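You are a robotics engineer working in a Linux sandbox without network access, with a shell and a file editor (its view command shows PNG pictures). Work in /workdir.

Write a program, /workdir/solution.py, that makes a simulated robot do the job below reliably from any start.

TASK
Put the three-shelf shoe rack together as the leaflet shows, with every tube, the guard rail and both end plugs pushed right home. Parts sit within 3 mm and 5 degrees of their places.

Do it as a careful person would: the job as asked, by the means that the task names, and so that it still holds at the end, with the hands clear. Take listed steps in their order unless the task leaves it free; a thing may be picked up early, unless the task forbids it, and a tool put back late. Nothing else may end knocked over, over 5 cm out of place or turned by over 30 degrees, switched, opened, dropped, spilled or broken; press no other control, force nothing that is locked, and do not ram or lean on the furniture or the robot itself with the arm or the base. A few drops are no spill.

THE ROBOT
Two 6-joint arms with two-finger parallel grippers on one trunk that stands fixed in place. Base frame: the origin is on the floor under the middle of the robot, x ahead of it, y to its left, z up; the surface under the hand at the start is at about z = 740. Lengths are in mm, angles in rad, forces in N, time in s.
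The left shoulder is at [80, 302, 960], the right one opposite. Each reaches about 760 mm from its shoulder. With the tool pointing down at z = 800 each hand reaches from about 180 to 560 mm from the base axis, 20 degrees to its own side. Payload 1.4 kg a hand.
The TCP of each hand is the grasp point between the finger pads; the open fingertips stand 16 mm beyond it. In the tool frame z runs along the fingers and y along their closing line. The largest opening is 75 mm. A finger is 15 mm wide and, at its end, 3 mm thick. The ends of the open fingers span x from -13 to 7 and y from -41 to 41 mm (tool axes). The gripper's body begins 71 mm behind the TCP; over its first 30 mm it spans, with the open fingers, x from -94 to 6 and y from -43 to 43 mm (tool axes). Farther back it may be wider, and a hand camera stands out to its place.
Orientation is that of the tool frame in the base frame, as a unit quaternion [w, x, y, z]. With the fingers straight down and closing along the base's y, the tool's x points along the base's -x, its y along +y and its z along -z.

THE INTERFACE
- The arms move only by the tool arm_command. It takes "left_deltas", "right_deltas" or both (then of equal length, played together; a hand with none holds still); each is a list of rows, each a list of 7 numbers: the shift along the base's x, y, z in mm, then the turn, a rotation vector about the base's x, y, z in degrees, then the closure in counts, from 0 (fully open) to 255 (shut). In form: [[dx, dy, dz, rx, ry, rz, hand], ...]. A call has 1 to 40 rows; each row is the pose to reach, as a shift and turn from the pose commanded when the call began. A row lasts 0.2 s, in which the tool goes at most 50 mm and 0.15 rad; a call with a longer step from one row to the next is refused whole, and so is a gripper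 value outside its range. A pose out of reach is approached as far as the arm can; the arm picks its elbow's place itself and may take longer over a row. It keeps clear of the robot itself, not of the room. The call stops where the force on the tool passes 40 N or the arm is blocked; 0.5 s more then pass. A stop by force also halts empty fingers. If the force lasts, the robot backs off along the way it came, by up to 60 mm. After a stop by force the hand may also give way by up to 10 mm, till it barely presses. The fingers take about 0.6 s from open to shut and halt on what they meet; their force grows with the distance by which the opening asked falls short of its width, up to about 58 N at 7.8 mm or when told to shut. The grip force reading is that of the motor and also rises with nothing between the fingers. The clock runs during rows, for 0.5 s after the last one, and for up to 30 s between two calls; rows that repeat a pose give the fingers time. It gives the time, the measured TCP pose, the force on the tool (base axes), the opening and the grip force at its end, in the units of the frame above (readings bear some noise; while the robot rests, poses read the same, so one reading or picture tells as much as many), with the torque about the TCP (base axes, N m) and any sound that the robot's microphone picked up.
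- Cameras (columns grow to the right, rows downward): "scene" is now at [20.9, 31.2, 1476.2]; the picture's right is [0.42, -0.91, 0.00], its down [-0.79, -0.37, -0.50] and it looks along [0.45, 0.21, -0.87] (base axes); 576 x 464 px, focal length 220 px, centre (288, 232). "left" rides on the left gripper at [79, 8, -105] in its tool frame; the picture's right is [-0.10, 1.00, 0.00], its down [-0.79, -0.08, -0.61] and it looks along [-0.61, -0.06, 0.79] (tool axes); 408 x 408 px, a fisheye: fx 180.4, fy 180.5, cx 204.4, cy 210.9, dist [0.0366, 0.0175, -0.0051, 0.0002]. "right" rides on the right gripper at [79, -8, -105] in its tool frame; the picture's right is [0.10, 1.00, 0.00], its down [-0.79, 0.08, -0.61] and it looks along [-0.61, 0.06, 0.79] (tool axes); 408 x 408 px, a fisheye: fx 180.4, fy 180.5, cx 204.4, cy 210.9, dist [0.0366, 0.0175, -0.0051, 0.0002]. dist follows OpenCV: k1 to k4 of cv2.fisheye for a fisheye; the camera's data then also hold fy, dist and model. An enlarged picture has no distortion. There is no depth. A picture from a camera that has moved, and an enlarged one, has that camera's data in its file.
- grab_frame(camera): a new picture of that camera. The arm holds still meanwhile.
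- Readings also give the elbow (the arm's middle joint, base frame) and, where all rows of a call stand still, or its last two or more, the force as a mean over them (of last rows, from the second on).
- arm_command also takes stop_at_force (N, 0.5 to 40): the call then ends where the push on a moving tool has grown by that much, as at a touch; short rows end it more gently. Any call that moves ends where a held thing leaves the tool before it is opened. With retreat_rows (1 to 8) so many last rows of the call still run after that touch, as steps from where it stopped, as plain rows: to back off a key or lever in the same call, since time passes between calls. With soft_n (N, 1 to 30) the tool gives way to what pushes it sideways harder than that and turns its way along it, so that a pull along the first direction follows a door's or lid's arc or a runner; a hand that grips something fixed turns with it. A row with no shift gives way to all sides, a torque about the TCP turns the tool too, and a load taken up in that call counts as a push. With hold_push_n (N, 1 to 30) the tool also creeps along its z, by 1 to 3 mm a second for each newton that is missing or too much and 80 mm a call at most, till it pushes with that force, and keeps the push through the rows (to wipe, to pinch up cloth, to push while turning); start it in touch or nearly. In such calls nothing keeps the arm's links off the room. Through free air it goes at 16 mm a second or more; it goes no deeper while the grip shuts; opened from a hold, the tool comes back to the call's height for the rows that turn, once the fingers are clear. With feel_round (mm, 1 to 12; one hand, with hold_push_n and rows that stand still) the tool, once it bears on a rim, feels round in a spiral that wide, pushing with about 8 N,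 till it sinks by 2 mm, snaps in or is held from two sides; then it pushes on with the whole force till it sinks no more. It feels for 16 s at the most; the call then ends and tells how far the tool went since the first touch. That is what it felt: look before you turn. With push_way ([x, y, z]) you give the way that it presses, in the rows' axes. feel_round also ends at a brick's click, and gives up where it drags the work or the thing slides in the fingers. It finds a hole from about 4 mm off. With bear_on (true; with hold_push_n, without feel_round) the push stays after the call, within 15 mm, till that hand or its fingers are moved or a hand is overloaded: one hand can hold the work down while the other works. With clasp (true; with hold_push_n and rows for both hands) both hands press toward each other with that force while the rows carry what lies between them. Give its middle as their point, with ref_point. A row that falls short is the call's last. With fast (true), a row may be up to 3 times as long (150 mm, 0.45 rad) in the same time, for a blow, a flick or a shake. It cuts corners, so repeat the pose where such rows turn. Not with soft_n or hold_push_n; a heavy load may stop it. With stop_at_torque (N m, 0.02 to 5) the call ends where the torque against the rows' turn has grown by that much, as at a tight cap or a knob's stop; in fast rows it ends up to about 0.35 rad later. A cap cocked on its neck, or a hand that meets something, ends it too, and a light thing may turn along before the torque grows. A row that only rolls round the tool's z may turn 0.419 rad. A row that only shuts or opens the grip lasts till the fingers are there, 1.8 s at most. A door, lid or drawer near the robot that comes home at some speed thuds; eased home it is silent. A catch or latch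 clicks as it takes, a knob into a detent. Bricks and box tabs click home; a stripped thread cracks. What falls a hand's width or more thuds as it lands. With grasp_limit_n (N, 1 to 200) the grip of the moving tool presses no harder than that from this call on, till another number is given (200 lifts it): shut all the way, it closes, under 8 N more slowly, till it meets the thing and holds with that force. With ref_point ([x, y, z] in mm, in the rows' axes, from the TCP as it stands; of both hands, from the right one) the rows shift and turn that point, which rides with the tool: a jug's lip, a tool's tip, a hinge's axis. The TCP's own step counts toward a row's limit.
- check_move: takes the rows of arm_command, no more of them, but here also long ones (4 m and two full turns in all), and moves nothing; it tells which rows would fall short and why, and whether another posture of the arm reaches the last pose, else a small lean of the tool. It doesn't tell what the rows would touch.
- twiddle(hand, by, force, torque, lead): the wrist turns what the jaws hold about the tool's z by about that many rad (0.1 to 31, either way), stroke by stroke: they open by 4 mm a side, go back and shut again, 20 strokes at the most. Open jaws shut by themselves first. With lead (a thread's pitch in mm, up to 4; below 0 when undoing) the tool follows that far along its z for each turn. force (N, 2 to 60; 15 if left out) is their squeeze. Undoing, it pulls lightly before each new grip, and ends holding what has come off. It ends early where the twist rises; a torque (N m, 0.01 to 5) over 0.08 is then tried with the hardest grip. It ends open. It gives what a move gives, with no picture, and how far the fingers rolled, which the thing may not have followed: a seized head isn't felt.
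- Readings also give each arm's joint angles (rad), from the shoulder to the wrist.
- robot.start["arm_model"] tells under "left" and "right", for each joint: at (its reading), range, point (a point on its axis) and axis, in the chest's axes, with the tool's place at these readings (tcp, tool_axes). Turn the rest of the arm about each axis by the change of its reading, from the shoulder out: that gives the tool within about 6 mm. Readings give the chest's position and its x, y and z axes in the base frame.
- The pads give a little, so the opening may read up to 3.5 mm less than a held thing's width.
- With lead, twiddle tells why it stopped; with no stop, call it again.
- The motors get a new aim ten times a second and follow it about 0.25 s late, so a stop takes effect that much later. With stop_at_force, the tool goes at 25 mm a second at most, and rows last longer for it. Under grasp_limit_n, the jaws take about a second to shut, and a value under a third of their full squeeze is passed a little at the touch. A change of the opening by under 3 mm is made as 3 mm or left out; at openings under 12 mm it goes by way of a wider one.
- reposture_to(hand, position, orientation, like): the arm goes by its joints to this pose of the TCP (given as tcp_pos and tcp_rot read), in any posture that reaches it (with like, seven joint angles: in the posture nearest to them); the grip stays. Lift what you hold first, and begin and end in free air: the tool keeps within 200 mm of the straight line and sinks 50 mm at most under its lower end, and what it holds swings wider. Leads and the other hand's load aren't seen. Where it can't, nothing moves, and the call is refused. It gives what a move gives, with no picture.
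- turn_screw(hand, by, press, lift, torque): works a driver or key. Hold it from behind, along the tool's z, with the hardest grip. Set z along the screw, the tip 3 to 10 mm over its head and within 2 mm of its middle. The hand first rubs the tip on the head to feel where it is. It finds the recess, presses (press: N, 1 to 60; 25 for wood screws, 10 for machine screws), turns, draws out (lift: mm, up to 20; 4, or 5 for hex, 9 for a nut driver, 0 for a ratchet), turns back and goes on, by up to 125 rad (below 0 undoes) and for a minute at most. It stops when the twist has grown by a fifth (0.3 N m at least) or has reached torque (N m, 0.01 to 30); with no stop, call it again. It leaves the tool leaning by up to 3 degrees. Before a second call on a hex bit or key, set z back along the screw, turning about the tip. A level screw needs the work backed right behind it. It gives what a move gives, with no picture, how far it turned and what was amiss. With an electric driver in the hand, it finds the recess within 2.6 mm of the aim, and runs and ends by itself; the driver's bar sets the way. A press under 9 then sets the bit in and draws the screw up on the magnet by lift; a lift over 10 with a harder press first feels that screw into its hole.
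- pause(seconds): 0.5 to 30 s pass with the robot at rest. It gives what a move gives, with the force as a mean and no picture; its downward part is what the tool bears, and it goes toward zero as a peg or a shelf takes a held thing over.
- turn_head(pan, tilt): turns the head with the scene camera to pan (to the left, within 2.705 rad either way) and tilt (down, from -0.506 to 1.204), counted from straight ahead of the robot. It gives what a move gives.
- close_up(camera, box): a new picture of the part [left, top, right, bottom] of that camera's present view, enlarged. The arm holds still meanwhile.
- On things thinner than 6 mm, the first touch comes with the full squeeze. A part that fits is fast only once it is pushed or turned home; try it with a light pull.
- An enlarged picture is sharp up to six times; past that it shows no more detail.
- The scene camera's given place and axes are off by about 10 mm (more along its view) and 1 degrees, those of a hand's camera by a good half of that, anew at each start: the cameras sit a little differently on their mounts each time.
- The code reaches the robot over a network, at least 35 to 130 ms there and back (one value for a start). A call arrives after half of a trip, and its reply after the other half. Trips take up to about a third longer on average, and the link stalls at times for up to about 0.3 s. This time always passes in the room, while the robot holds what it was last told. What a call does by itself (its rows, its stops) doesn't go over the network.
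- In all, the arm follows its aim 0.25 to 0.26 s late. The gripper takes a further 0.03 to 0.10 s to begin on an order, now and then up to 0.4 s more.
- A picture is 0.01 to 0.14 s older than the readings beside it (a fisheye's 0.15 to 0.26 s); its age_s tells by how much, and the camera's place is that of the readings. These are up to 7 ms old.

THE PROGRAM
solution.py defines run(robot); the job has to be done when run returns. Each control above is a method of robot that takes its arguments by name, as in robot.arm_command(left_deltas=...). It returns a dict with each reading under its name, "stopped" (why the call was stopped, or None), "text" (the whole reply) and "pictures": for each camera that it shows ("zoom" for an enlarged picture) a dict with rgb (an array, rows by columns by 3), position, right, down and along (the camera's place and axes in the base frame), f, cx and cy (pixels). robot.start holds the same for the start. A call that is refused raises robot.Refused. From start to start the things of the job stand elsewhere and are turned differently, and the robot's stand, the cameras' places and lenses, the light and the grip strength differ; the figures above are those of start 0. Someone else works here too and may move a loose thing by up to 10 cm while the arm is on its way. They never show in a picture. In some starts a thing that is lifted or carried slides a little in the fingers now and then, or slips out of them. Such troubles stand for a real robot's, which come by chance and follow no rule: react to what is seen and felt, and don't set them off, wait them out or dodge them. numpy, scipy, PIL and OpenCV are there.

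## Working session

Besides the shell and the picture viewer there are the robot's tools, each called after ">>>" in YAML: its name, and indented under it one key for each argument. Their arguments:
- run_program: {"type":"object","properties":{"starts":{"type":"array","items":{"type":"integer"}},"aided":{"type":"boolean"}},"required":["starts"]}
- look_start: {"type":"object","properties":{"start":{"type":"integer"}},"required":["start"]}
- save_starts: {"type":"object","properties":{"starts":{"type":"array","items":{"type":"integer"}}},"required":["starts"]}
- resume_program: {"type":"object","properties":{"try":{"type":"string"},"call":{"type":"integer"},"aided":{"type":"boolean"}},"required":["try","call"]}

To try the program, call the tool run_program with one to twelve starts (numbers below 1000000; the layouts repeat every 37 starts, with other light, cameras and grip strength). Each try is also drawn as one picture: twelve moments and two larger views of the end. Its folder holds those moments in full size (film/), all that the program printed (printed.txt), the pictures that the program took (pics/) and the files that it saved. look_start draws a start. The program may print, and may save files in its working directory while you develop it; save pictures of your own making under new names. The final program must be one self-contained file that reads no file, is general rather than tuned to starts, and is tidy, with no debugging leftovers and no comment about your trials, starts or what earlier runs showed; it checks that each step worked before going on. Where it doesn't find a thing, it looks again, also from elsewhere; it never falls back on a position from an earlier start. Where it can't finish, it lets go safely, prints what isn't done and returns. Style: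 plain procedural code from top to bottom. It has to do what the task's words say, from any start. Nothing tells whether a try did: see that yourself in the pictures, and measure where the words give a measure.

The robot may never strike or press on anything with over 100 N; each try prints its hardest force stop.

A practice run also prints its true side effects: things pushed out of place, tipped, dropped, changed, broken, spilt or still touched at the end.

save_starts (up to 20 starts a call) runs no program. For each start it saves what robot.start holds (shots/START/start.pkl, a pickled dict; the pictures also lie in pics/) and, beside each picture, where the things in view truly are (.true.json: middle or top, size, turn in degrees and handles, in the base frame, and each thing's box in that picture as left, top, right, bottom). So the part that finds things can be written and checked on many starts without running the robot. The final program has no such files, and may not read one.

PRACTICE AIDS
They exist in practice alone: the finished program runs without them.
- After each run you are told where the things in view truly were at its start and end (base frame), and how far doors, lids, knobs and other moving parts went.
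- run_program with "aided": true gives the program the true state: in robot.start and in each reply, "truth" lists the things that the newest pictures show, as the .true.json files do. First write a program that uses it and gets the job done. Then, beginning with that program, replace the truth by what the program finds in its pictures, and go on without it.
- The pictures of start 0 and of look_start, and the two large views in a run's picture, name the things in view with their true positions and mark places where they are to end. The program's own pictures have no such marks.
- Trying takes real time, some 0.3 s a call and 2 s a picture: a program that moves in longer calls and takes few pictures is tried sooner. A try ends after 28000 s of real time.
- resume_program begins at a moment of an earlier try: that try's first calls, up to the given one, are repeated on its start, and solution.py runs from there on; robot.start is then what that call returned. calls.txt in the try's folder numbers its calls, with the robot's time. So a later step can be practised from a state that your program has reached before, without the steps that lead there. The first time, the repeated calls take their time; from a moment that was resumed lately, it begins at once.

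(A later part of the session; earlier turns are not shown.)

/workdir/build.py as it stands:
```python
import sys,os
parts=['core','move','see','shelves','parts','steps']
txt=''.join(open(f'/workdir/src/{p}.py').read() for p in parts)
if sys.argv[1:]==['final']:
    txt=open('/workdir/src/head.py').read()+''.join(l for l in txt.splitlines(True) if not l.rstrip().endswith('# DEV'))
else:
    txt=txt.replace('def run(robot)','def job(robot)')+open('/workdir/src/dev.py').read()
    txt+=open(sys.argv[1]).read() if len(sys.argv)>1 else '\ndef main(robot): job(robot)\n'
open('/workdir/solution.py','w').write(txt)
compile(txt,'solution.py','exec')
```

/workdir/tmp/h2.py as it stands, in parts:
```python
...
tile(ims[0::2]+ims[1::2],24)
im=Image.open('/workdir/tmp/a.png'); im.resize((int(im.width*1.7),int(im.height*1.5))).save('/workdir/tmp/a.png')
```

>>> run_program:
  starts: [399,400,401,402,403,404,405,406,410,414,415,419]

```text
start 399: the program ran to its end; ended at 1191 s after 623 calls; force stops 0; side effects: none; picture: runs/066_start399/film.png
truly, at the start (base frame, mm): printed rack shelf middle [601.0, 351.0, 759.0], turned -92.0 degrees; printed rack shelf middle [523.0, 764.0, 759.0], turned -2.0 degrees; printed rack shelf middle [488.0, -62.0, 759.0], turned 0.0 degrees; upright rack tube middle [359.0, 294.0, 833.0], turned -90.0 degrees; upright rack tube middle [359.0, 243.0, 833.0], turned -90.0 degrees; upright rack tube middle [359.0, 191.0, 833.0], turned -90.0 degrees; upright rack tube middle [359.0, 138.0, 833.0], turned -90.0 degrees; upright rack tube middle [415.0, 294.0, 833.0], turned -90.0 degrees; upright rack tube middle [415.0, 242.0, 833.0], turned -90.0 degrees; upright rack tube middle [415.0, 191.0, 833.0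], turned -90.0 degrees; upright rack tube middle [415.0, 138.0, 833.0], turned -90.0 degrees; stiff rack panel middle [309.0, 465.0, 812.0], turned -90.0 degrees; stiff rack panel middle [346.0, 465.0, 812.0], turned -90.0 degrees; stiff rack panel middle [383.0, 465.0, 812.0], turned -90.0 degrees; stiff rack panel middle [420.0, 465.0, 812.0], turned -90.0 degrees; rack end plug middle [309.0, 260.0, 766.0], turned -90.0 degrees
truly, at the end (base frame, mm): printed rack shelf middle [582.0, 301.0, 759.0], turned -90.0 degrees; printed rack shelf middle [583.0, 301.0, 926.0], turned -90.0 degrees; printed rack shelf middle [583.0, 301.0, 1093.0], turned -90.0 degrees; stiff rack panel middle [584.0, 513.0, 839.0], turned 180.0 degrees; stiff rack panel middle [584.0, 513.0, 1006.0], turned 179.0 degrees; stiff rack panel middle [581.0, 89.0, 1006.0], turned 180.0 degrees; stiff rack panel middle [581.0, 89.0, 839.0], turned 179.0 degrees; rack end plug middle [471.0, 513.0, 1110.0], turned -25.0 degrees; rack end plug middle [468.0, 90.0, 1110.0], turned -62.0 degrees; bent guard rail middle [698.0, 300.0, 1134.0], turned -90.0 degrees; small red t-shirt middle [471.0, -315.0, 776.0], its own corners (two of the hem, then the upper outer ends) [[475.0, -394.0, 745.0], [467.0, -322.0, 745.0], [569.0, -266.0, 745.0], [394.0, -370.0, 745.0]], the middle of its top edge [494.0, -231.0, 749.0], 20% lying open; washing basket middle [480.0, -318.0, 785.0], turned 0.0 degrees
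The rack is put together.

start 400: the program ran to its end; ended at 1103 s after 595 calls; force stops 0; side effects: none; picture: runs/066_start400/film.png
truly, at the start (base frame, mm): printed rack shelf middle [628.0, 332.0, 759.0], turned -89.0 degrees; printed rack shelf middle [528.0, 741.0, 759.0], turned 1.0 degrees; printed rack shelf middle [503.0, -64.0, 759.0], turned 0.0 degrees; upright rack tube middle [359.0, 294.0, 833.0], turned -90.0 degrees; upright rack tube middle [359.0, 243.0, 833.0], turned -90.0 degrees; upright rack tube middle [359.0, 191.0, 833.0], turned -90.0 degrees; upright rack tube middle [359.0, 138.0, 833.0], turned -90.0 degrees; upright rack tube middle [415.0, 294.0, 833.0], turned -90.0 degrees; upright rack tube middle [415.0, 242.0, 833.0], turned -90.0 degrees; upright rack tube middle [415.0, 191.0, 833.0], turned -90.0 degrees; upright rack tube middle [415.0, 138.0, 833.0], turned -90.0 degrees; stiff rack panel middle [309.0, 465.0, 812.0], turned -90.0 degrees; stiff rack panel middle [346.0, 465.0, 812.0], turned -90.0 degrees; stiff rack panel middle [383.0, 465.0, 812.0], turned -90.0 degrees; stiff rack panel middle [420.0, 465.0, 812.0], turned -90.0 degrees; rack end plug middle [309.0, 260.0, 766.0], turned -90.0 degrees
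truly, at the end (base frame, mm): printed rack shelf middle [585.0, 313.0, 759.0], turned -89.0 degrees; printed rack shelf middle [585.0, 313.0, 926.0], turned -90.0 degrees; printed rack shelf middle [585.0, 313.0, 1093.0], turned -90.0 degrees; upright rack tube middle [470.0, 524.0, 1009.0], turned -48.0 degrees; stiff rack panel middle [583.0, 525.0, 839.0], turned -180.0 degrees; stiff rack panel middle [585.0, 102.0, 1006.0], turned -180.0 degrees; stiff rack panel middle [584.0, 524.0, 1006.0], turned -180.0 degrees; stiff rack panel middle [586.0, 101.0, 839.0], turned -180.0 degrees; rack end plug middle [471.0, 524.0, 1110.0], turned -19.0 degrees; rack end plug middle [472.0, 101.0, 1110.0], turned -60.0 degrees; bent guard rail middle [699.0, 313.0, 1134.0], turned -90.0 degrees; small red t-shirt middle [471.0, -315.0, 776.0], its own corners (two of the hem, then the upper outer ends) [[475.0, -394.0, 745.0], [467.0, -322.0, 745.0], [569.0, -266.0, 745.0], [394.0, -370.0, 745.0]], the middle of its top edge [494.0, -231.0, 749.0], 20% lying open; washing basket middle [480.0, -318.0, 785.0], turned 0.0 degrees
The rack is put together.

start 401: the program ran to its end; ended at 1107 s after 583 calls; force stops 0; side effects: none; picture: runs/066_start401/film.png
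truly, at the start (base frame, mm): printed rack shelf middle [554.0, 363.0, 759.0], turned -88.0 degrees; printed rack shelf middle [444.0, 769.0, 759.0], turned 2.0 degrees; printed rack shelf middle [456.0, -64.0, 759.0], turned 0.0 degrees; upright rack tube middle [309.0, 294.0, 833.0], turned -90.0 degrees; upright rack tube middle [309.0, 243.0, 833.0], turned -90.0 degrees; upright rack tube middle [309.0, 191.0, 833.0], turned -90.0 degrees; upright rack tube middle [309.0, 138.0, 833.0], turned -90.0 degrees; upright rack tube middle [365.0, 294.0, 833.0], turned -90.0 degrees; upright rack tube middle [365.0, 242.0, 833.0], turned -90.0 degrees; upright rack tube middle [365.0, 191.0, 833.0], turned -90.0 degrees; upright rack tube middle [365.0, 138.0, 833.0], turned -90.0 degrees; stiff rack panel middle [259.0, 465.0, 812.0], turned -90.0 degrees; stiff rack panel middle [296.0, 465.0, 812.0], turned -90.0 degrees; stiff rack panel middle [333.0, 465.0, 812.0], turned -90.0 degrees; stiff rack panel middle [370.0, 465.0, 812.0], turned -90.0 degrees; rack end plug middle [259.0, 260.0, 766.0], turned -90.0 degrees
truly, at the end (base frame, mm): printed rack shelf middle [553.0, 302.0, 759.0], turned -90.0 degrees; printed rack shelf middle [553.0, 303.0, 926.0], turned -90.0 degrees; printed rack shelf middle [554.0, 302.0, 1093.0], turned -90.0 degrees; upright rack tube middle [667.0, 91.0, 842.0], turned -105.0 degrees; upright rack tube middle [668.0, 514.0, 842.0], turned -71.0 degrees; upright rack tube middle [667.0, 90.0, 1009.0], turned -42.0 degrees; upright rack tube middle [439.0, 92.0, 1009.0], turned -86.0 degrees; upright rack tube middle [439.0, 91.0, 842.0], turned -103.0 degrees; upright rack tube middle [440.0, 514.0, 842.0], turned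 -47.0 degrees; upright rack tube middle [669.0, 513.0, 1009.0], turned -35.0 degrees; upright rack tube middle [441.0, 515.0, 1009.0], turned -46.0 degrees; stiff rack panel middle [554.0, 514.0, 839.0], turned 180.0 degrees; stiff rack panel middle [552.0, 91.0, 1006.0], turned 180.0 degrees; stiff rack panel middle [555.0, 514.0, 1006.0], turned 180.0 degrees; stiff rack panel middle [553.0, 91.0, 839.0], turned 180.0 degrees; rack end plug middle [441.0, 515.0, 1110.0], turned -1.0 degrees
The rack is put together.

start 402: the program ran to its end; ended at 1149 s after 628 calls; force stops 0; side effects: none; picture: runs/066_start402/film.png
truly, at the start (base frame, mm): printed rack shelf middle [557.0, 347.0, 759.0], turned -89.0 degrees; printed rack shelf middle [455.0, 755.0, 759.0], turned 1.0 degrees; printed rack shelf middle [414.0, -60.0, 759.0], turned 1.0 degrees; upright rack tube middle [309.0, 300.0, 833.0], turned -91.0 degrees; upright rack tube middle [308.0, 249.0, 833.0], turned -91.0 degrees; upright rack tube middle [307.0, 197.0, 833.0], turned -91.0 degrees; upright rack tube middle [306.0, 144.0, 833.0], turned -91.0 degrees; upright rack tube middle [365.0, 299.0, 833.0], turned -91.0 degrees; upright rack tube middle [364.0, 247.0, 833.0], turned -91.0 degrees; upright rack tube middle [363.0, 195.0, 833.0], turned -91.0 degrees; upright rack tube middle [362.0, 143.0, 833.0], turned -91.0 degrees; stiff rack panel middle [262.0, 473.0, 812.0], turned -91.0 degrees; stiff rack panel middle [300.0, 471.0, 812.0], turned -91.0 degrees; stiff rack panel middle [337.0, 470.0, 812.0], turned -91.0 degrees; stiff rack panel middle [374.0, 470.0, 812.0], turned -91.0 degrees; rack end plug middle [258.0, 267.0, 766.0], turned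 -91.0 degrees
truly, at the end (base frame, mm): printed rack shelf middle [556.0, 304.0, 759.0], turned -90.0 degrees; printed rack shelf middle [556.0, 304.0, 926.0], turned -90.0 degrees; printed rack shelf middle [556.0, 305.0, 1093.0], turned -90.0 degrees; stiff rack panel middle [556.0, 516.0, 839.0], turned 180.0 degrees; stiff rack panel middle [556.0, 93.0, 1006.0], turned 180.0 degrees; stiff rack panel middle [556.0, 516.0, 1006.0], turned 180.0 degrees; stiff rack panel middle [556.0, 92.0, 839.0], turned 180.0 degrees; rack end plug middle [443.0, 517.0, 1110.0], turned 6.0 degrees; rack end plug middle [441.0, 94.0, 1110.0], turned -45.0 degrees; bent guard rail middle [670.0, 304.0, 1134.0], turned -90.0 degrees; small red t-shirt middle [421.0, -315.0, 776.0], its own corners (two of the hem, then the upper outer ends) [[425.0, -394.0, 745.0], [417.0, -322.0, 745.0], [519.0, -266.0, 745.0], [344.0, -370.0, 745.0]], the middle of its top edge [444.0, -231.0, 749.0], 20% lying open; washing basket middle [430.0, -318.0, 785.0], turned 0.0 degrees
The rack is put together.

start 403: the program ran to its end; ended at 1096 s after 595 calls; force stops 0; side effects: none; picture: runs/066_start403/film.png
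truly, at the start (base frame, mm): printed rack shelf middle [612.0, 346.0, 759.0], turned -87.0 degrees; printed rack shelf middle [498.0, 751.0, 759.0], turned 3.0 degrees; printed rack shelf middle [500.0, -70.0, 759.0], turned 0.0 degrees; upright rack tube middle [359.0, 294.0, 833.0], turned -90.0 degrees; upright rack tube middle [359.0, 243.0, 833.0], turned -90.0 degrees; upright rack tube middle [359.0, 191.0, 833.0], turned -90.0 degrees; upright rack tube middle [359.0, 138.0, 833.0], turned -90.0 degrees; upright rack tube middle [415.0, 294.0, 833.0], turned -90.0 degrees; upright rack tube middle [415.0, 242.0, 833.0], turned -90.0 degrees; upright rack tube middle [415.0, 191.0, 833.0], turned -90.0 degrees; upright rack tube middle [415.0, 138.0, 833.0], turned -90.0 degrees; stiff rack panel middle [309.0, 465.0, 812.0], turned -90.0 degrees; stiff rack panel middle [346.0, 465.0, 812.0], turned -90.0 degrees; stiff rack panel middle [383.0, 465.0, 812.0], turned -90.0 degrees; stiff rack panel middle [420.0, 465.0, 812.0], turned -90.0 degrees; rack end plug middle [309.0, 260.0, 766.0], turned -90.0 degrees
truly, at the end (base frame, mm): printed rack shelf middle [586.0, 288.0, 759.0], turned -91.0 degrees; printed rack shelf middle [586.0, 288.0, 926.0], turned -91.0 degrees; printed rack shelf middle [586.0, 287.0, 1093.0], turned -91.0 degrees; stiff rack panel middle [589.0, 500.0, 839.0], turned 179.0 degrees; stiff rack panel middle [590.0, 499.0, 1006.0], turned 179.0 degrees; stiff rack panel middle [582.0, 76.0, 1006.0], turned 179.0 degrees; stiff rack panel middle [582.0, 77.0, 839.0], turned 179.0 degrees; rack end plug middle [476.0, 501.0, 1110.0], turned -33.0 degrees; rack end plug middle [469.0, 78.0, 1110.0], turned -75.0 degrees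; bent guard rail middle [700.0, 285.0, 1134.0], turned -91.0 degrees; small red t-shirt middle [471.0, -315.0, 776.0], its own corners (two of the hem, then the upper outer ends) [[475.0, -394.0, 745.0], [467.0, -322.0, 745.0], [569.0, -266.0, 745.0], [394.0, -370.0, 745.0]], the middle of its top edge [494.0, -231.0, 749.0], 20% lying open; washing basket middle [480.0, -318.0, 785.0], turned 0.0 degrees
The rack is put together.

start 404: the program ran to its end; ended at 1105 s after 603 calls; force stops 0; side effects: none; picture: runs/066_start404/film.png
truly, at the start (base frame, mm): printed rack shelf middle [602.0, 345.0, 759.0], turned -92.0 degrees; printed rack shelf middle [519.0, 758.0, 759.0], turned -2.0 degrees; printed rack shelf middle [500.0, -70.0, 759.0], turned 0.0 degrees; upright rack tube middle [359.0, 294.0, 833.0], turned -90.0 degrees; upright rack tube middle [359.0, 243.0, 833.0], turned -90.0 degrees; upright rack tube middle [359.0, 191.0, 833.0], turned -90.0 degrees; upright rack tube middle [359.0, 138.0, 833.0], turned -90.0 degrees; upright rack tube middle [415.0, 294.0, 833.0], turned -90.0 degrees; upright rack tube middle [415.0, 242.0, 833.0], turned -90.0 degrees; upright rack tube middle [415.0, 191.0, 833.0], turned -90.0 degrees; upright rack tube middle [415.0, 138.0, 833.0], turned -90.0 degrees; stiff rack panel middle [309.0, 465.0, 812.0], turned -90.0 degrees; stiff rack panel middle [346.0, 465.0, 812.0], turned -90.0 degrees; stiff rack panel middle [383.0, 465.0, 812.0], turned -90.0 degrees; stiff rack panel middle [420.0, 465.0, 812.0], turned -90.0 degrees; rack end plug middle [309.0, 260.0, 766.0], turned -90.0 degrees
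truly, at the end (base frame, mm): printed rack shelf middle [573.0, 292.0, 759.0], turned -90.0 degrees; printed rack shelf middle [573.0, 291.0, 926.0], turned -90.0 degrees; printed rack shelf middle [573.0, 291.0, 1093.0], turned -90.0 degrees; stiff rack panel middle [574.0, 503.0, 839.0], turned 180.0 degrees; stiff rack panel middle [574.0, 503.0, 1006.0], turned 179.0 degrees; stiff rack panel middle [571.0, 80.0, 1006.0], turned 180.0 degrees; stiff rack panel middle [572.0, 80.0, 839.0], turned 180.0 degrees; rack end plug middle [461.0, 503.0, 1110.0], turned -36.0 degrees; rack end plug middle [458.0, 81.0, 1110.0], turned -79.0 degrees; bent guard rail middle [687.0, 290.0, 1134.0], turned -90.0 degrees; small red t-shirt middle [471.0, -315.0, 776.0], its own corners (two of the hem, then the upper outer ends) [[475.0, -394.0, 745.0], [467.0, -322.0, 745.0], [569.0, -266.0, 745.0], [394.0, -370.0, 745.0]], the middle of its top edge [494.0, -231.0, 749.0], 20% lying open; washing basket middle [480.0, -318.0, 785.0], turned 0.0 degrees
The rack is put together.

start 405: the program ran to its end; ended at 1170 s after 621 calls; force stops 1, the hardest at 40 N; side effects: none; picture: runs/066_start405/film.png
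truly, at the start (base frame, mm): printed rack shelf middle [502.0, 361.0, 759.0], turned -88.0 degrees; printed rack shelf middle [395.0, 769.0, 759.0], turned 2.0 degrees; printed rack shelf middle [400.0, -70.0, 759.0], turned 0.0 degrees; upright rack tube middle [259.0, 294.0, 833.0], turned -90.0 degrees; upright rack tube middle [260.0, 241.0, 833.0], turned -90.0 degrees; upright rack tube middle [259.0, 191.0, 833.0], turned -90.0 degrees; upright rack tube middle [259.0, 139.0, 833.0], turned -90.0 degrees; upright rack tube middle [315.0, 294.0, 833.0], turned -90.0 degrees; upright rack tube middle [315.0, 242.0, 833.0], turned -90.0 degrees; upright rack tube middle [315.0, 191.0, 833.0], turned -90.0 degrees; upright rack tube middle [315.0, 138.0, 833.0], turned -90.0 degrees; stiff rack panel middle [209.0, 465.0, 812.0], turned -90.0 degrees; stiff rack panel middle [246.0, 466.0, 812.0], turned -90.0 degrees; stiff rack panel middle [283.0, 465.0, 812.0], turned -90.0 degrees; stiff rack panel middle [320.0, 465.0, 812.0], turned -90.0 degrees; rack end plug middle [209.0, 260.0, 766.0], turned -90.0 degrees
truly, at the end (base frame, mm): printed rack shelf middle [517.0, 295.0, 759.0], turned -91.0 degrees; printed rack shelf middle [517.0, 295.0, 926.0], turned -92.0 degrees; printed rack shelf middle [518.0, 295.0, 1093.0], turned -92.0 degrees; upright rack tube middle [626.0, 81.0, 842.0], turned -92.0 degrees; upright rack tube middle [636.0, 504.0, 842.0], turned -37.0 degrees; upright rack tube middle [625.0, 81.0, 1009.0], turned -66.0 degrees; upright rack tube middle [398.0, 87.0, 1009.0], turned -85.0 degrees; upright rack tube middle [398.0, 87.0, 842.0], turned -106.0 degrees; upright rack tube middle [408.0, 510.0, 842.0], turned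 -58.0 degrees; upright rack tube middle [637.0, 503.0, 1009.0], turned -30.0 degrees; upright rack tube middle [410.0, 510.0, 1009.0], turned -40.0 degrees; stiff rack panel middle [523.0, 507.0, 839.0], turned 179.0 degrees; stiff rack panel middle [511.0, 83.0, 1006.0], turned 178.0 degrees; stiff rack panel middle [523.0, 506.0, 1006.0], turned 178.0 degrees; stiff rack panel middle [511.0, 83.0, 839.0], turned 179.0 degrees; rack end plug middle [410.0, 510.0, 1110.0], turned 5.0 degrees
The rack is put together.

start 406: the program ran to its end; ended at 1117 s after 611 calls; force stops 0; side effects: none; picture: runs/066_start406/film.png
truly, at the start (base frame, mm): printed rack shelf middle [673.0, 335.0, 759.0], turned -92.0 degrees; printed rack shelf middle [591.0, 748.0, 759.0], turned -2.0 degrees; printed rack shelf middle [550.0, -70.0, 759.0], turned 0.0 degrees; upright rack tube middle [409.0, 294.0, 833.0], turned -90.0 degrees; upright rack tube middle [409.0, 243.0, 833.0], turned -90.0 degrees; upright rack tube middle [409.0, 191.0, 833.0], turned -90.0 degrees; upright rack tube middle [409.0, 138.0, 833.0], turned -90.0 degrees; upright rack tube middle [465.0, 294.0, 833.0], turned -90.0 degrees; upright rack tube middle [465.0, 242.0, 833.0], turned -90.0 degrees; upright rack tube middle [465.0, 191.0, 833.0], turned -90.0 degrees; upright rack tube middle [465.0, 138.0, 833.0], turned -90.0 degrees; stiff rack panel middle [359.0, 465.0, 812.0], turned -90.0 degrees; stiff rack panel middle [396.0, 465.0, 812.0], turned -90.0 degrees; stiff rack panel middle [433.0, 465.0, 812.0], turned -90.0 degrees; stiff rack panel middle [470.0, 465.0, 812.0], turned -90.0 degrees; rack end plug middle [359.0, 260.0, 766.0], turned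 -90.0 degrees
truly, at the end (base frame, mm): printed rack shelf middle [616.0, 298.0, 759.0], turned -90.0 degrees; printed rack shelf middle [616.0, 298.0, 926.0], turned -90.0 degrees; printed rack shelf middle [616.0, 298.0, 1093.0], turned -90.0 degrees; stiff rack panel middle [616.0, 509.0, 839.0], turned 180.0 degrees; stiff rack panel middle [616.0, 510.0, 1006.0], turned 180.0 degrees; stiff rack panel middle [615.0, 87.0, 1006.0], turned 180.0 degrees; stiff rack panel middle [616.0, 86.0, 839.0], turned 180.0 degrees; rack end plug middle [503.0, 510.0, 1110.0], turned -56.0 degrees; rack end plug middle [501.0, 87.0, 1110.0], turned -95.0 degrees; bent guard rail middle [730.0, 298.0, 1134.0], turned -90.0 degrees; small red t-shirt middle [521.0, -315.0, 776.0], its own corners (two of the hem, then the upper outer ends) [[525.0, -394.0, 745.0], [517.0, -322.0, 745.0], [619.0, -266.0, 745.0], [444.0, -370.0, 745.0]], the middle of its top edge [544.0, -231.0, 749.0], 20% lying open
The rack is put together.

start 410: the program ran to its end; ended at 1068 s after 576 calls; force stops 0; side effects: none; picture: runs/066_start410/film.png
truly, at the start (base frame, mm): printed rack shelf middle [606.0, 352.0, 759.0], turned -88.0 degrees; printed rack shelf middle [496.0, 759.0, 759.0], turned 2.0 degrees; printed rack shelf middle [500.0, -70.0, 759.0], turned 0.0 degrees; upright rack tube middle [359.0, 294.0, 833.0], turned -90.0 degrees; upright rack tube middle [359.0, 243.0, 833.0], turned -90.0 degrees; upright rack tube middle [359.0, 191.0, 833.0], turned -90.0 degrees; upright rack tube middle [359.0, 138.0, 833.0], turned -90.0 degrees; upright rack tube middle [415.0, 294.0, 833.0], turned -90.0 degrees; upright rack tube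 middle [415.0, 242.0, 833.0], turned -90.0 degrees; upright rack tube middle [415.0, 191.0, 833.0], turned -90.0 degrees; upright rack tube middle [415.0, 138.0, 833.0], turned -90.0 degrees; stiff rack panel middle [309.0, 465.0, 812.0], turned -90.0 degrees; stiff rack panel middle [346.0, 465.0, 812.0], turned -90.0 degrees; stiff rack panel middle [383.0, 465.0, 812.0], turned -90.0 degrees; stiff rack panel middle [420.0, 465.0, 812.0], turned -90.0 degrees; rack end plug middle [309.0, 260.0, 766.0], turned -90.0 degrees
truly, at the end (base frame, mm): printed rack shelf middle [576.0, 301.0, 759.0], turned -90.0 degrees; printed rack shelf middle [576.0, 302.0, 926.0], turned -90.0 degrees; printed rack shelf middle [576.0, 302.0, 1093.0], turned -90.0 degrees; stiff rack panel middle [576.0, 513.0, 839.0], turned 180.0 degrees; stiff rack panel middle [577.0, 514.0, 1006.0], turned 180.0 degrees; stiff rack panel middle [575.0, 90.0, 1006.0], turned 180.0 degrees; stiff rack panel middle [576.0, 89.0, 839.0], turned -180.0 degrees; rack end plug middle [463.0, 514.0, 1110.0], turned -22.0 degrees; rack end plug middle [461.0, 91.0, 1110.0], turned -77.0 degrees; bent guard rail middle [690.0, 301.0, 1134.0], turned -90.0 degrees; small red t-shirt middle [471.0, -315.0, 776.0], its own corners (two of the hem, then the upper outer ends) [[475.0, -394.0, 745.0], [467.0, -322.0, 745.0], [569.0, -266.0, 745.0], [394.0, -370.0, 745.0]], the middle of its top edge [494.0, -231.0, 749.0], 20% lying open; washing basket middle [480.0, -318.0, 785.0], turned 0.0 degrees
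The rack is put together.

start 414: the program ran to its end; ended at 1122 s after 607 calls; force stops 0; side effects: none; picture: runs/066_start414/film.png
truly, at the start (base frame, mm): printed rack shelf middle [645.0, 340.0, 759.0], turned -90.0 degrees; printed rack shelf middle [550.0, 750.0, 759.0], turned 0.0 degrees; printed rack shelf middle [550.0, -70.0, 759.0], turned 0.0 degrees; upright rack tube middle [409.0, 294.0, 833.0], turned -90.0 degrees; upright rack tube middle [409.0, 243.0, 833.0], turned -90.0 degrees; upright rack tube middle [409.0, 191.0, 833.0], turned -90.0 degrees; upright rack tube middle [409.0, 138.0, 833.0], turned -90.0 degrees; upright rack tube middle [465.0, 294.0, 833.0], turned -90.0 degrees; upright rack tube middle [465.0, 242.0, 833.0], turned -90.0 degrees; upright rack tube middle [465.0, 191.0, 833.0], turned -90.0 degrees; upright rack tube middle [465.0, 138.0, 833.0], turned -90.0 degrees; stiff rack panel middle [359.0, 465.0, 812.0], turned -90.0 degrees; stiff rack panel middle [396.0, 465.0, 812.0], turned -90.0 degrees; stiff rack panel middle [433.0, 465.0, 812.0], turned -90.0 degrees; stiff rack panel middle [470.0, 465.0, 812.0], turned -90.0 degrees; rack end plug middle [359.0, 260.0, 766.0], turned -90.0 degrees
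truly, at the end (base frame, mm): printed rack shelf middle [617.0, 287.0, 759.0], turned -91.0 degrees; printed rack shelf middle [618.0, 287.0, 926.0], turned -91.0 degrees; printed rack shelf middle [618.0, 286.0, 1093.0], turned -91.0 degrees; stiff rack panel middle [621.0, 499.0, 839.0], turned 179.0 degrees; stiff rack panel middle [622.0, 499.0, 1006.0], turned 179.0 degrees; stiff rack panel middle [614.0, 75.0, 1006.0], turned 179.0 degrees; stiff rack panel middle [613.0, 76.0, 839.0], turned 179.0 degrees; rack end plug middle [500.0, 77.0, 1110.0], turned -108.0 degrees; rack end plug middle [509.0, 500.0, 1110.0], turned -55.0 degrees; bent guard rail middle [732.0, 284.0, 1134.0], turned -91.0 degrees; small red t-shirt middle [521.0, -315.0, 776.0], its own corners (two of the hem, then the upper outer ends) [[525.0, -394.0, 745.0], [517.0, -322.0, 745.0], [619.0, -266.0, 745.0], [444.0, -370.0, 745.0]], the middle of its top edge [544.0, -231.0, 749.0], 20% lying open
The rack is put together.

start 415: the program ran to its end; ended at 1186 s after 615 calls; force stops 0; side effects: none; picture: runs/066_start415/film.png
truly, at the start (base frame, mm): printed rack shelf middle [501.0, 358.0, 759.0], turned -88.0 degrees; printed rack shelf middle [400.0, 750.0, 759.0], turned 0.0 degrees; printed rack shelf middle [410.0, -70.0, 759.0], turned 0.0 degrees; upright rack tube middle [261.0, 303.0, 833.0], turned -91.0 degrees; upright rack tube middle [260.0, 251.0, 833.0], turned -91.0 degrees; upright rack tube middle [260.0, 199.0, 833.0], turned -91.0 degrees; upright rack tube middle [259.0, 147.0, 833.0], turned -91.0 degrees; upright rack tube middle [317.0, 302.0, 833.0], turned -91.0 degrees; upright rack tube middle [316.0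, 250.0, 833.0], turned -91.0 degrees; upright rack tube middle [316.0, 198.0, 833.0], turned -91.0 degrees; upright rack tube middle [315.0, 146.0, 833.0], turned -91.0 degrees; stiff rack panel middle [213.0, 474.0, 812.0], turned -91.0 degrees; stiff rack panel middle [250.0, 475.0, 812.0], turned -91.0 degrees; stiff rack panel middle [287.0, 473.0, 812.0], turned -91.0 degrees; stiff rack panel middle [324.0, 472.0, 812.0], turned -91.0 degrees; rack end plug middle [210.0, 269.0, 766.0], turned -91.0 degrees
truly, at the end (base frame, mm): printed rack shelf middle [523.0, 306.0, 759.0], turned -90.0 degrees; printed rack shelf middle [523.0, 306.0, 926.0], turned -90.0 degrees; printed rack shelf middle [524.0, 307.0, 1093.0], turned -91.0 degrees; upright rack tube middle [636.0, 94.0, 842.0], turned -92.0 degrees; upright rack tube middle [639.0, 517.0, 842.0], turned -39.0 degrees; upright rack tube middle [636.0, 94.0, 1009.0], turned -40.0 degrees; upright rack tube middle [408.0, 96.0, 1009.0], turned -84.0 degrees; upright rack tube middle [408.0, 95.0, 842.0], turned -105.0 degrees; upright rack tube middle [411.0, 518.0, 842.0], turned -60.0 degrees; upright rack tube middle [639.0, 517.0, 1009.0], turned -32.0 degrees; upright rack tube middle [411.0, 519.0, 1009.0], turned -41.0 degrees; stiff rack panel middle [525.0, 518.0, 839.0], turned 180.0 degrees; stiff rack panel middle [522.0, 95.0, 1006.0], turned 180.0 degrees; stiff rack panel middle [525.0, 518.0, 1006.0], turned 180.0 degrees; stiff rack panel middle [522.0, 94.0, 839.0], turned 180.0 degrees; rack end plug middle [412.0, 519.0, 1110.0], turned -2.0 degrees
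The rack is put together.

start 419: the program ran to its end; ended at 1061 s after 580 calls; force stops 0; side effects: none; picture: runs/066_start419/film.png
truly, at the start (base frame, mm): printed rack shelf middle [664.0, 364.0, 759.0], turned -88.0 degrees; printed rack shelf middle [555.0, 771.0, 759.0], turned 2.0 degrees; printed rack shelf middle [536.0, -66.0, 759.0], turned -1.0 degrees; upright rack tube middle [411.0, 291.0, 833.0], turned -91.0 degrees; upright rack tube middle [410.0, 240.0, 833.0], turned -91.0 degrees; upright rack tube middle [409.0, 188.0, 833.0], turned -91.0 degrees; upright rack tube middle [408.0, 135.0, 833.0], turned -91.0 degrees; upright rack tube middle [467.0, 290.0, 833.0], turned -91.0 degrees; upright rack tube middle [466.0, 238.0, 833.0], turned -91.0 degrees; upright rack tube middle [465.0, 186.0, 833.0], turned -91.0 degrees; upright rack tube middle [464.0, 134.0, 833.0], turned -91.0 degrees; stiff rack panel middle [365.0, 463.0, 812.0], turned -91.0 degrees; stiff rack panel middle [402.0, 462.0, 812.0], turned -91.0 degrees; stiff rack panel middle [439.0, 461.0, 812.0], turned -91.0 degrees; stiff rack panel middle [476.0, 461.0, 812.0], turned -91.0 degrees; rack end plug middle [361.0, 258.0, 766.0], turned -91.0 degrees
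truly, at the end (base frame, mm): printed rack shelf middle [617.0, 299.0, 759.0], turned -91.0 degrees; printed rack shelf middle [617.0, 298.0, 926.0], turned -90.0 degrees; printed rack shelf middle [616.0, 298.0, 1093.0], turned -90.0 degrees; stiff rack panel middle [619.0, 511.0, 839.0], turned 180.0 degrees; stiff rack panel middle [618.0, 510.0, 1006.0], turned 180.0 degrees; stiff rack panel middle [614.0, 87.0, 1006.0], turned 180.0 degrees; stiff rack panel middle [615.0, 88.0, 839.0], turned 180.0 degrees; rack end plug middle [359.0, 178.0, 766.0], turned -91.0 degrees; bent guard rail middle [725.0, 298.0, 1145.0], turned -91.0 degrees; small red t-shirt middle [521.0, -315.0, 776.0], its own corners (two of the hem, then the upper outer ends) [[525.0, -394.0, 745.0], [517.0, -322.0, 745.0], [619.0, -266.0, 745.0], [444.0, -370.0, 745.0]], the middle of its top edge [544.0, -231.0, 749.0], 20% lying open
Stopped, as a place to press on is out of reach. Not done: the guard rail, the end plugs.
```

```bash
cd /workdir; cp solution.py tmp/final_066.py; ls runs/066_start419 runs/066_start419/film; tail -75 runs/066_start419/calls.txt | cut -c1-150; echo; grep -n -i "stop\|force" runs/066_start405/calls.txt | head
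```

```text
runs/066_start419:
calls.txt
film
film.png
pics
printed.txt
solution.py

runs/066_start419/film:
00_0s.png
01_34s.png
02_69s.png
03_109s.png
04_159s.png
05_229s.png
06_354s.png
07_501s.png
08_663s.png
09_776s.png
10_909s.png
11_1061s.png
506 954.6 s arm_command
507 956.9 s arm_command
508 958.3 s arm_command
509 960.3 s arm_command
510 963.8 s arm_command
511 963.9 s close_up
512 964.0 s close_up
513 966.3 s arm_command
514 972.0 s arm_command
515 973.0 s arm_command
516 973.1 s close_up
517 973.3 s close_up
518 982.6 s arm_command
519 985.6 s arm_command
520 988.3 s arm_command
521 989.9 s arm_command
522 991.2 s arm_command
523 992.6 s arm_command
524 994.0 s arm_command
525 996.3 s arm_command
526 1001.3 s arm_command
527 1001.4 s close_up
528 1010.7 s arm_command
529 1013.0 s arm_command
530 1013.1 s close_up
531 1013.2 s close_up
532 1015.3 s arm_command
533 1015.4 s close_up
534 1015.5 s close_up
535 1017.6 s arm_command
536 1017.7 s close_up
537 1017.9 s close_up
538 1019.6 s arm_command
539 1019.7 s close_up
540 1019.8 s close_up
541 1021.9 s arm_command
542 1022.0 s close_up
543 1022.2 s close_up
544 1023.9 s arm_command
545 1026.9 s arm_command
546 1029.5 s arm_command
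547 1032.6 s arm_command
548 1037.0 s arm_command
549 1038.3 s arm_command
550 1039.7 s arm_command
551 1041.7 s arm_command
552 1050.5 s arm_command
553 1050.6 s close_up
554 1051.1 s close_up
555 1051.2 s close_up
556 1051.5 s close_up
557 1052.0 s close_up
558 1052.4 s close_up
559 1052.8 s close_up
560 1053.0 s close_up
561 1053.3 s close_up
562 1053.8 s close_up
563 1054.3 s close_up
564 1054.8 s close_up
565 1054.9 s close_up
566 1055.2 s close_up
567 1055.7 s close_up
568 1056.2 s close_up
569 1056.8 s close_up
570 1056.9 s close_up
571 1057.2 s close_up
572 1057.7 s close_up
573 1058.3 s close_up
574 1058.8 s close_up
575 1058.9 s close_up
576 1059.2 s close_up
577 1059.8 s close_up
578 1060.3 s close_up
579 1061.0 s close_up
580 1061.1 s close_up
```

View /workdir/runs/066_start419/film.png

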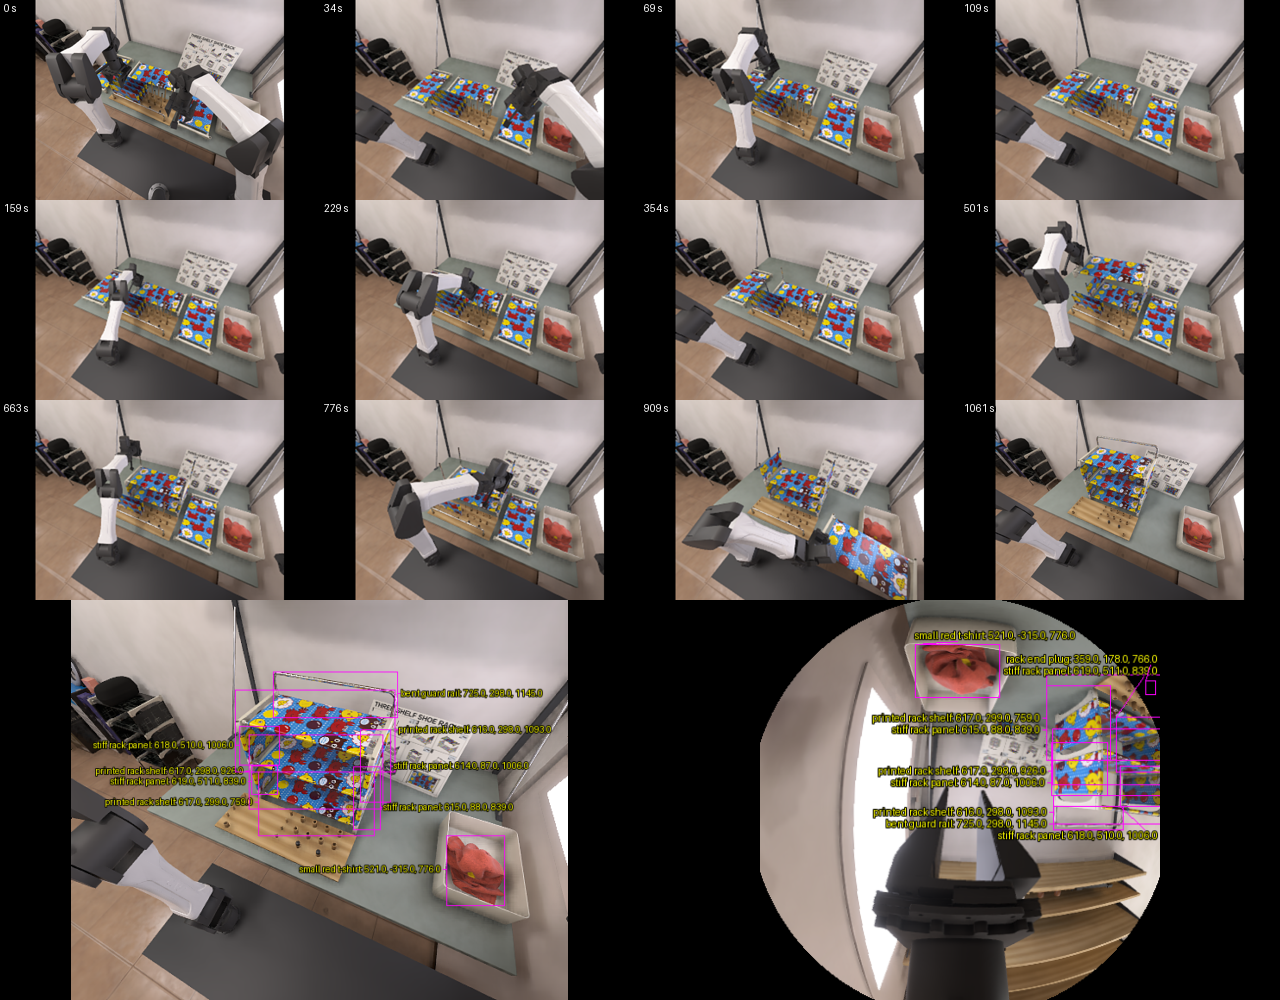

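```bash
cd /workdir && python3 build.py && python3 - <<'EOF'
import cv2,glob,numpy as np
fs=sorted(glob.glob('runs/066_start419/pics/*.png'))
print(len(fs),fs[-45:][::6])
EOF
```

```text
222 ['runs/066_start419/pics/555_zoom.png', 'runs/066_start419/pics/581_zoom.png', 'runs/066_start419/pics/592_zoom.png', 'runs/066_start419/pics/609_zoom.png', 'runs/066_start419/pics/615_zoom.png', 'runs/066_start419/pics/621_zoom.png', 'runs/066_start419/pics/627_zoom.png', 'runs/066_start419/pics/633_zoom.png']
```

>>> run_program:
  starts: [419,405]

```text
start 419: the program ran to its end; ended at 1143 s after 607 calls; force stops 0; side effects: none; picture: runs/067_start419/film.png
truly, at the start (base frame, mm): printed rack shelf middle [664.0, 364.0, 759.0], turned -88.0 degrees; printed rack shelf middle [555.0, 771.0, 759.0], turned 2.0 degrees; printed rack shelf middle [536.0, -66.0, 759.0], turned -1.0 degrees; upright rack tube middle [411.0, 291.0, 833.0], turned -91.0 degrees; upright rack tube middle [410.0, 240.0, 833.0], turned -91.0 degrees; upright rack tube middle [409.0, 188.0, 833.0], turned -91.0 degrees; upright rack tube middle [408.0, 135.0, 833.0], turned -91.0 degrees; upright rack tube middle [467.0, 290.0, 833.0], turned -91.0 degrees; upright rack tube middle [466.0, 238.0, 833.0], turned -91.0 degrees; upright rack tube middle [465.0, 186.0, 833.0], turned -91.0 degrees; upright rack tube middle [464.0, 134.0, 833.0], turned -91.0 degrees; stiff rack panel middle [365.0, 463.0, 812.0], turned -91.0 degrees; stiff rack panel middle [402.0, 462.0, 812.0], turned -91.0 degrees; stiff rack panel middle [439.0, 461.0, 812.0], turned -91.0 degrees; stiff rack panel middle [476.0, 461.0, 812.0], turned -91.0 degrees; rack end plug middle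 [361.0, 258.0, 766.0], turned -91.0 degrees
truly, at the end (base frame, mm): printed rack shelf middle [619.0, 295.0, 759.0], turned -91.0 degrees; printed rack shelf middle [620.0, 296.0, 926.0], turned -92.0 degrees; printed rack shelf middle [620.0, 296.0, 1093.0], turned -92.0 degrees; stiff rack panel middle [625.0, 507.0, 839.0], turned 178.0 degrees; stiff rack panel middle [626.0, 507.0, 1006.0], turned 178.0 degrees; stiff rack panel middle [614.0, 84.0, 1006.0], turned 178.0 degrees; stiff rack panel middle [614.0, 84.0, 839.0], turned 179.0 degrees; rack end plug middle [513.0, 511.0, 1110.0], turned -55.0 degrees; rack end plug middle [500.0, 88.0, 1110.0], turned -98.0 degrees; bent guard rail middle [734.0, 293.0, 1134.0], turned -92.0 degrees; small red t-shirt middle [521.0, -315.0, 776.0], its own corners (two of the hem, then the upper outer ends) [[525.0, -394.0, 745.0], [517.0, -322.0, 745.0], [619.0, -266.0, 745.0], [444.0, -370.0, 745.0]], the middle of its top edge [544.0, -231.0, 749.0], 20% lying open
The rack is put together.

start 405: the program ran to its end; ended at 1163 s after 622 calls; force stops 0; side effects: none; picture: runs/067_start405/film.png
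truly, at the start (base frame, mm): printed rack shelf middle [502.0, 361.0, 759.0], turned -88.0 degrees; printed rack shelf middle [395.0, 769.0, 759.0], turned 2.0 degrees; printed rack shelf middle [400.0, -70.0, 759.0], turned 0.0 degrees; upright rack tube middle [259.0, 294.0, 833.0], turned -90.0 degrees; upright rack tube middle [260.0, 241.0, 833.0], turned -90.0 degrees; upright rack tube middle [259.0, 191.0, 833.0], turned -90.0 degrees; upright rack tube middle [259.0, 139.0, 833.0], turned -90.0 degrees; upright rack tube middle [315.0, 294.0, 833.0], turned -90.0 degrees; upright rack tube middle [315.0, 242.0, 833.0], turned -90.0 degrees; upright rack tube middle [315.0, 191.0, 833.0], turned -90.0 degrees; upright rack tube middle [315.0, 138.0, 833.0], turned -90.0 degrees; stiff rack panel middle [209.0, 465.0, 812.0], turned -90.0 degrees; stiff rack panel middle [246.0, 466.0, 812.0], turned -90.0 degrees; stiff rack panel middle [283.0, 465.0, 812.0], turned -90.0 degrees; stiff rack panel middle [320.0, 465.0, 812.0], turned -90.0 degrees; rack end plug middle [209.0, 260.0, 766.0], turned -90.0 degrees
truly, at the end (base frame, mm): printed rack shelf middle [517.0, 294.0, 759.0], turned -92.0 degrees; printed rack shelf middle [518.0, 293.0, 926.0], turned -92.0 degrees; printed rack shelf middle [518.0, 293.0, 1093.0], turned -92.0 degrees; upright rack tube middle [625.0, 79.0, 842.0], turned -93.0 degrees; upright rack tube middle [638.0, 502.0, 842.0], turned -37.0 degrees; upright rack tube middle [625.0, 78.0, 1009.0], turned -53.0 degrees; upright rack tube middle [397.0, 86.0, 1009.0], turned -85.0 degrees; upright rack tube middle [398.0, 85.0, 842.0], turned -106.0 degrees; upright rack tube middle [410.0, 508.0, 842.0], turned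 -60.0 degrees; upright rack tube middle [639.0, 501.0, 1009.0], turned -30.0 degrees; upright rack tube middle [411.0, 508.0, 1009.0], turned -40.0 degrees; stiff rack panel middle [524.0, 505.0, 839.0], turned 178.0 degrees; stiff rack panel middle [511.0, 82.0, 1006.0], turned 178.0 degrees; stiff rack panel middle [525.0, 505.0, 1006.0], turned 178.0 degrees; stiff rack panel middle [511.0, 82.0, 839.0], turned 178.0 degrees; rack end plug middle [411.0, 509.0, 1110.0], turned 5.0 degrees
The rack is put together.
```

```bash
cd /workdir && grep -h "rail\|guard\|mouth \[" runs/067_start419/trace.txt | grep -v "post scene\|standing" | cut -c1-210 | tail -32; ls runs/066_start419/pics | grep png | tail -48 | tr '\n' ' '
```

```text
[494 913s] rail stands scene sides 1.7 s6|scene sides 2.0 s3|scene sides 1.6 s1|scene sides 1.6 s0 turn [ 1.79  0.03 -0.29] moved [ 1.87  1.21 -0.27] sd [0.3 0.4 0.9]
[494 913s] rail grips [0.   0.   0.   1.75 0.   0.  ] 1.00 [-125.    0.    0.] 50.00
[498 922s] rail stands scene sides 1.7 s2|scene sides 2.0 s1|scene sides 1.2 s0|scene sides 1.6 s0 turn [0.01 0.01 0.01] moved [ 0.06  0.05 -0.3 ] sd [0.2 0.4 0.8]
[510 941s] held rail scene sides 2.0 s0|scene sides 2.3 s0|scene end 2.9 s1|scene sides 1.6 s0|scene end 3.6 s0 turn [-0.35  0.21 -0.17] moved [-0.38 -0.12 -0.62] sd [0.4 0.8 2.1] moved [ 0.91 -0.14 -2.19] sd [
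[515 951s] held rail scene sides 1.9 s5|scene sides 1.5 s6|scene end 2.0 s1|scene sides 1.2 s3|scene end 2.1 s3 turn [ 1.67  1.6  -0.15] moved [-4.44 -0.82  0.24] sd [0.5 1.  1.8] moved [ -3.57  -1.11 -11.58] s
[529 990s] held rail scene sides 2.5 s3|scene sides 2.1 s5|scene end 3.4 s2|scene sides 2.7 s1|scene sides 2.0 s2|scene end 4.0 s0 turn [-2.03  0.88 -2.08] moved [-4.15 -0.27  0.88] sd [0.4 2.3 1.2] moved [11.3
[529 990s]   mouth [-0.56 -0.28  0.  ] 0.73
[529 990s]   mouth [-0.62  0.24  0.  ] 0.70
[529 990s] rail misses [-3.28 -0.97 11.69 13.37 -1.51  4.55]
[532 993s] held rail scene sides 2.1 s3|scene sides 2.2 s6|scene end 3.2 s3|scene sides 2.6 s1|scene sides 1.9 s5|scene end 3.3 s0 turn [-1.85  0.73 -1.75] moved [-2.87  0.32 -0.06] sd [0.4 2.5 1.2] moved [ 9.9
[532 993s]   mouth [0.01 0.08 0.  ] 0.75
[532 993s]   mouth [ 0.05 -0.11  0.  ] 0.74
[532 993s] rail misses [ 2.61  4.14 -2.35 -0.6   4.15 -0.22]
[535 995s] held rail scene sides 2.1 s3|scene sides 2.2 s8|scene end 3.2 s6|scene sides 2.6 s1|scene sides 2.0 s2|scene end 1.4 s3 turn [-2.29  0.83 -1.81] moved [-1.62  0.53 -0.36] sd [0.3 2.7 1.2] moved [11.6
[535 995s]   mouth [-0.03  0.03  0.  ] 0.73
[535 995s]   mouth [-0.15  0.25  0.  ] 0.77
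[535 995s] rail misses [ 0.52 -0.77 -1.29  0.82 -0.77 -2.07]
[536 998s] rail half [ 1.37 -0.65 -4.3   1.86 -1.21 -5.94]
[538 1004s] rail down [  4.52  -0.45  -5.62   1.45  -1.04 -13.32]
[539 1008s] rail down [  2.8    2.77 -20.22  -2.89   2.24 -20.87]
[546 1023s] guard scene sides 2.6 s1 turn [-0.    0.03  0.  ] moved [ 0.   -0.   -0.96] sd [0.1 0.6 0.4]
[547 1023s] guard scene sides 2.7 s1 turn [-0.    0.04 -0.  ] moved [ 0.   -0.   -0.99] sd [0.1 0.6 0.4]
[547 1023s] CHECK guard_rail at call 547 real 1022
550_zoom.png 551_zoom.png 552_zoom.png 555_zoom.png 556_zoom.png 565_zoom.png 566_zoom.png 570_zoom.png 571_zoom.png 581_zoom.png 585_zoom.png 586_zoom.png 588_zoom.png 589_zoom.png 591_zoom.png 592_zoom.png 594_zoom.png 595_zoom.png 597_zoom.png 598_zoom.png 608_zoom.png 609_zoom.png 610_zoom.png 611_zoom.png 612_zoom.png 613_zoom.png 614_zoom.png 615_zoom.png 616_zoom.png 617_zoom.png 618_zoom.png 619_zoom.png 620_zoom.png 621_zoom.png 622_zoom.png 623_zoom.png 624_zoom.png 625_zoom.png 626_zoom.png 627_zoom.png 628_zoom.png 629_zoom.png 630_zoom.png 631_zoom.png 632_zoom.png 633_zoom.png 634_zoom.png 635_zoom.png 
```

```bash
cd /workdir && python3 - <<'EOF'
import cv2,numpy as np
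ns=[585,586,591,592,597,598,608,609,610]
ims=[]
for n in ns:
    im=cv2.imread(f'runs/066_start419/pics/{n}_zoom.png'); s=400/max(im.shape[:2]); im=cv2.resize(im,None,fx=s,fy=s,interpolation=cv2.INTER_AREA)
    c=np.zeros((400,400,3),np.uint8); c[:im.shape[0],:im.shape[1]]=im; cv2.putText(c,str(n),(3,14),0,0.5,(0,255,0)); ims.append(c[:330])
cv2.imwrite('tmp/a.png',np.vstack([np.hstack(ims[i:i+3]) for i in (0,3,6)]))
EOF
grep -h "rail half\|rail down\|MISHAP rail" runs/05[4-9]_*/trace.txt runs/06*/trace.txt | python3 -c "
import sys,re,numpy as np
H=[];D=[];cur=None
for l in sys.stdin:
    v=[float(x) for x in re.findall(r'-?\d+\.\d*',l.split(']',1)[1])]
    if 'half' in l: cur=[v]; H.append(cur)
    elif 'down' in l and 'MISHAP' not in l: cur.append(v)
    else: cur.append('M'+str(v))
print(len(H),'needed 2 presses',sum(len(c)>2 for c in H))
for c in H:
    if len(c)>2: print(*[np.round(v,0) if not isinstance(v,str) else v for v in c])
"
```

```text
72 needed 2 presses 2
[ 1. -1. -4.  2. -1. -6.] [  5.  -1.  -5.   4.  -1. -14.] M[11.2, 4.13] M[11.95, 4.22]
[ 1. -1. -4.  2. -1. -6.] [  5.  -0.  -6.   1.  -1. -13.] [  3.   3. -20.  -3.   2. -21.]
```

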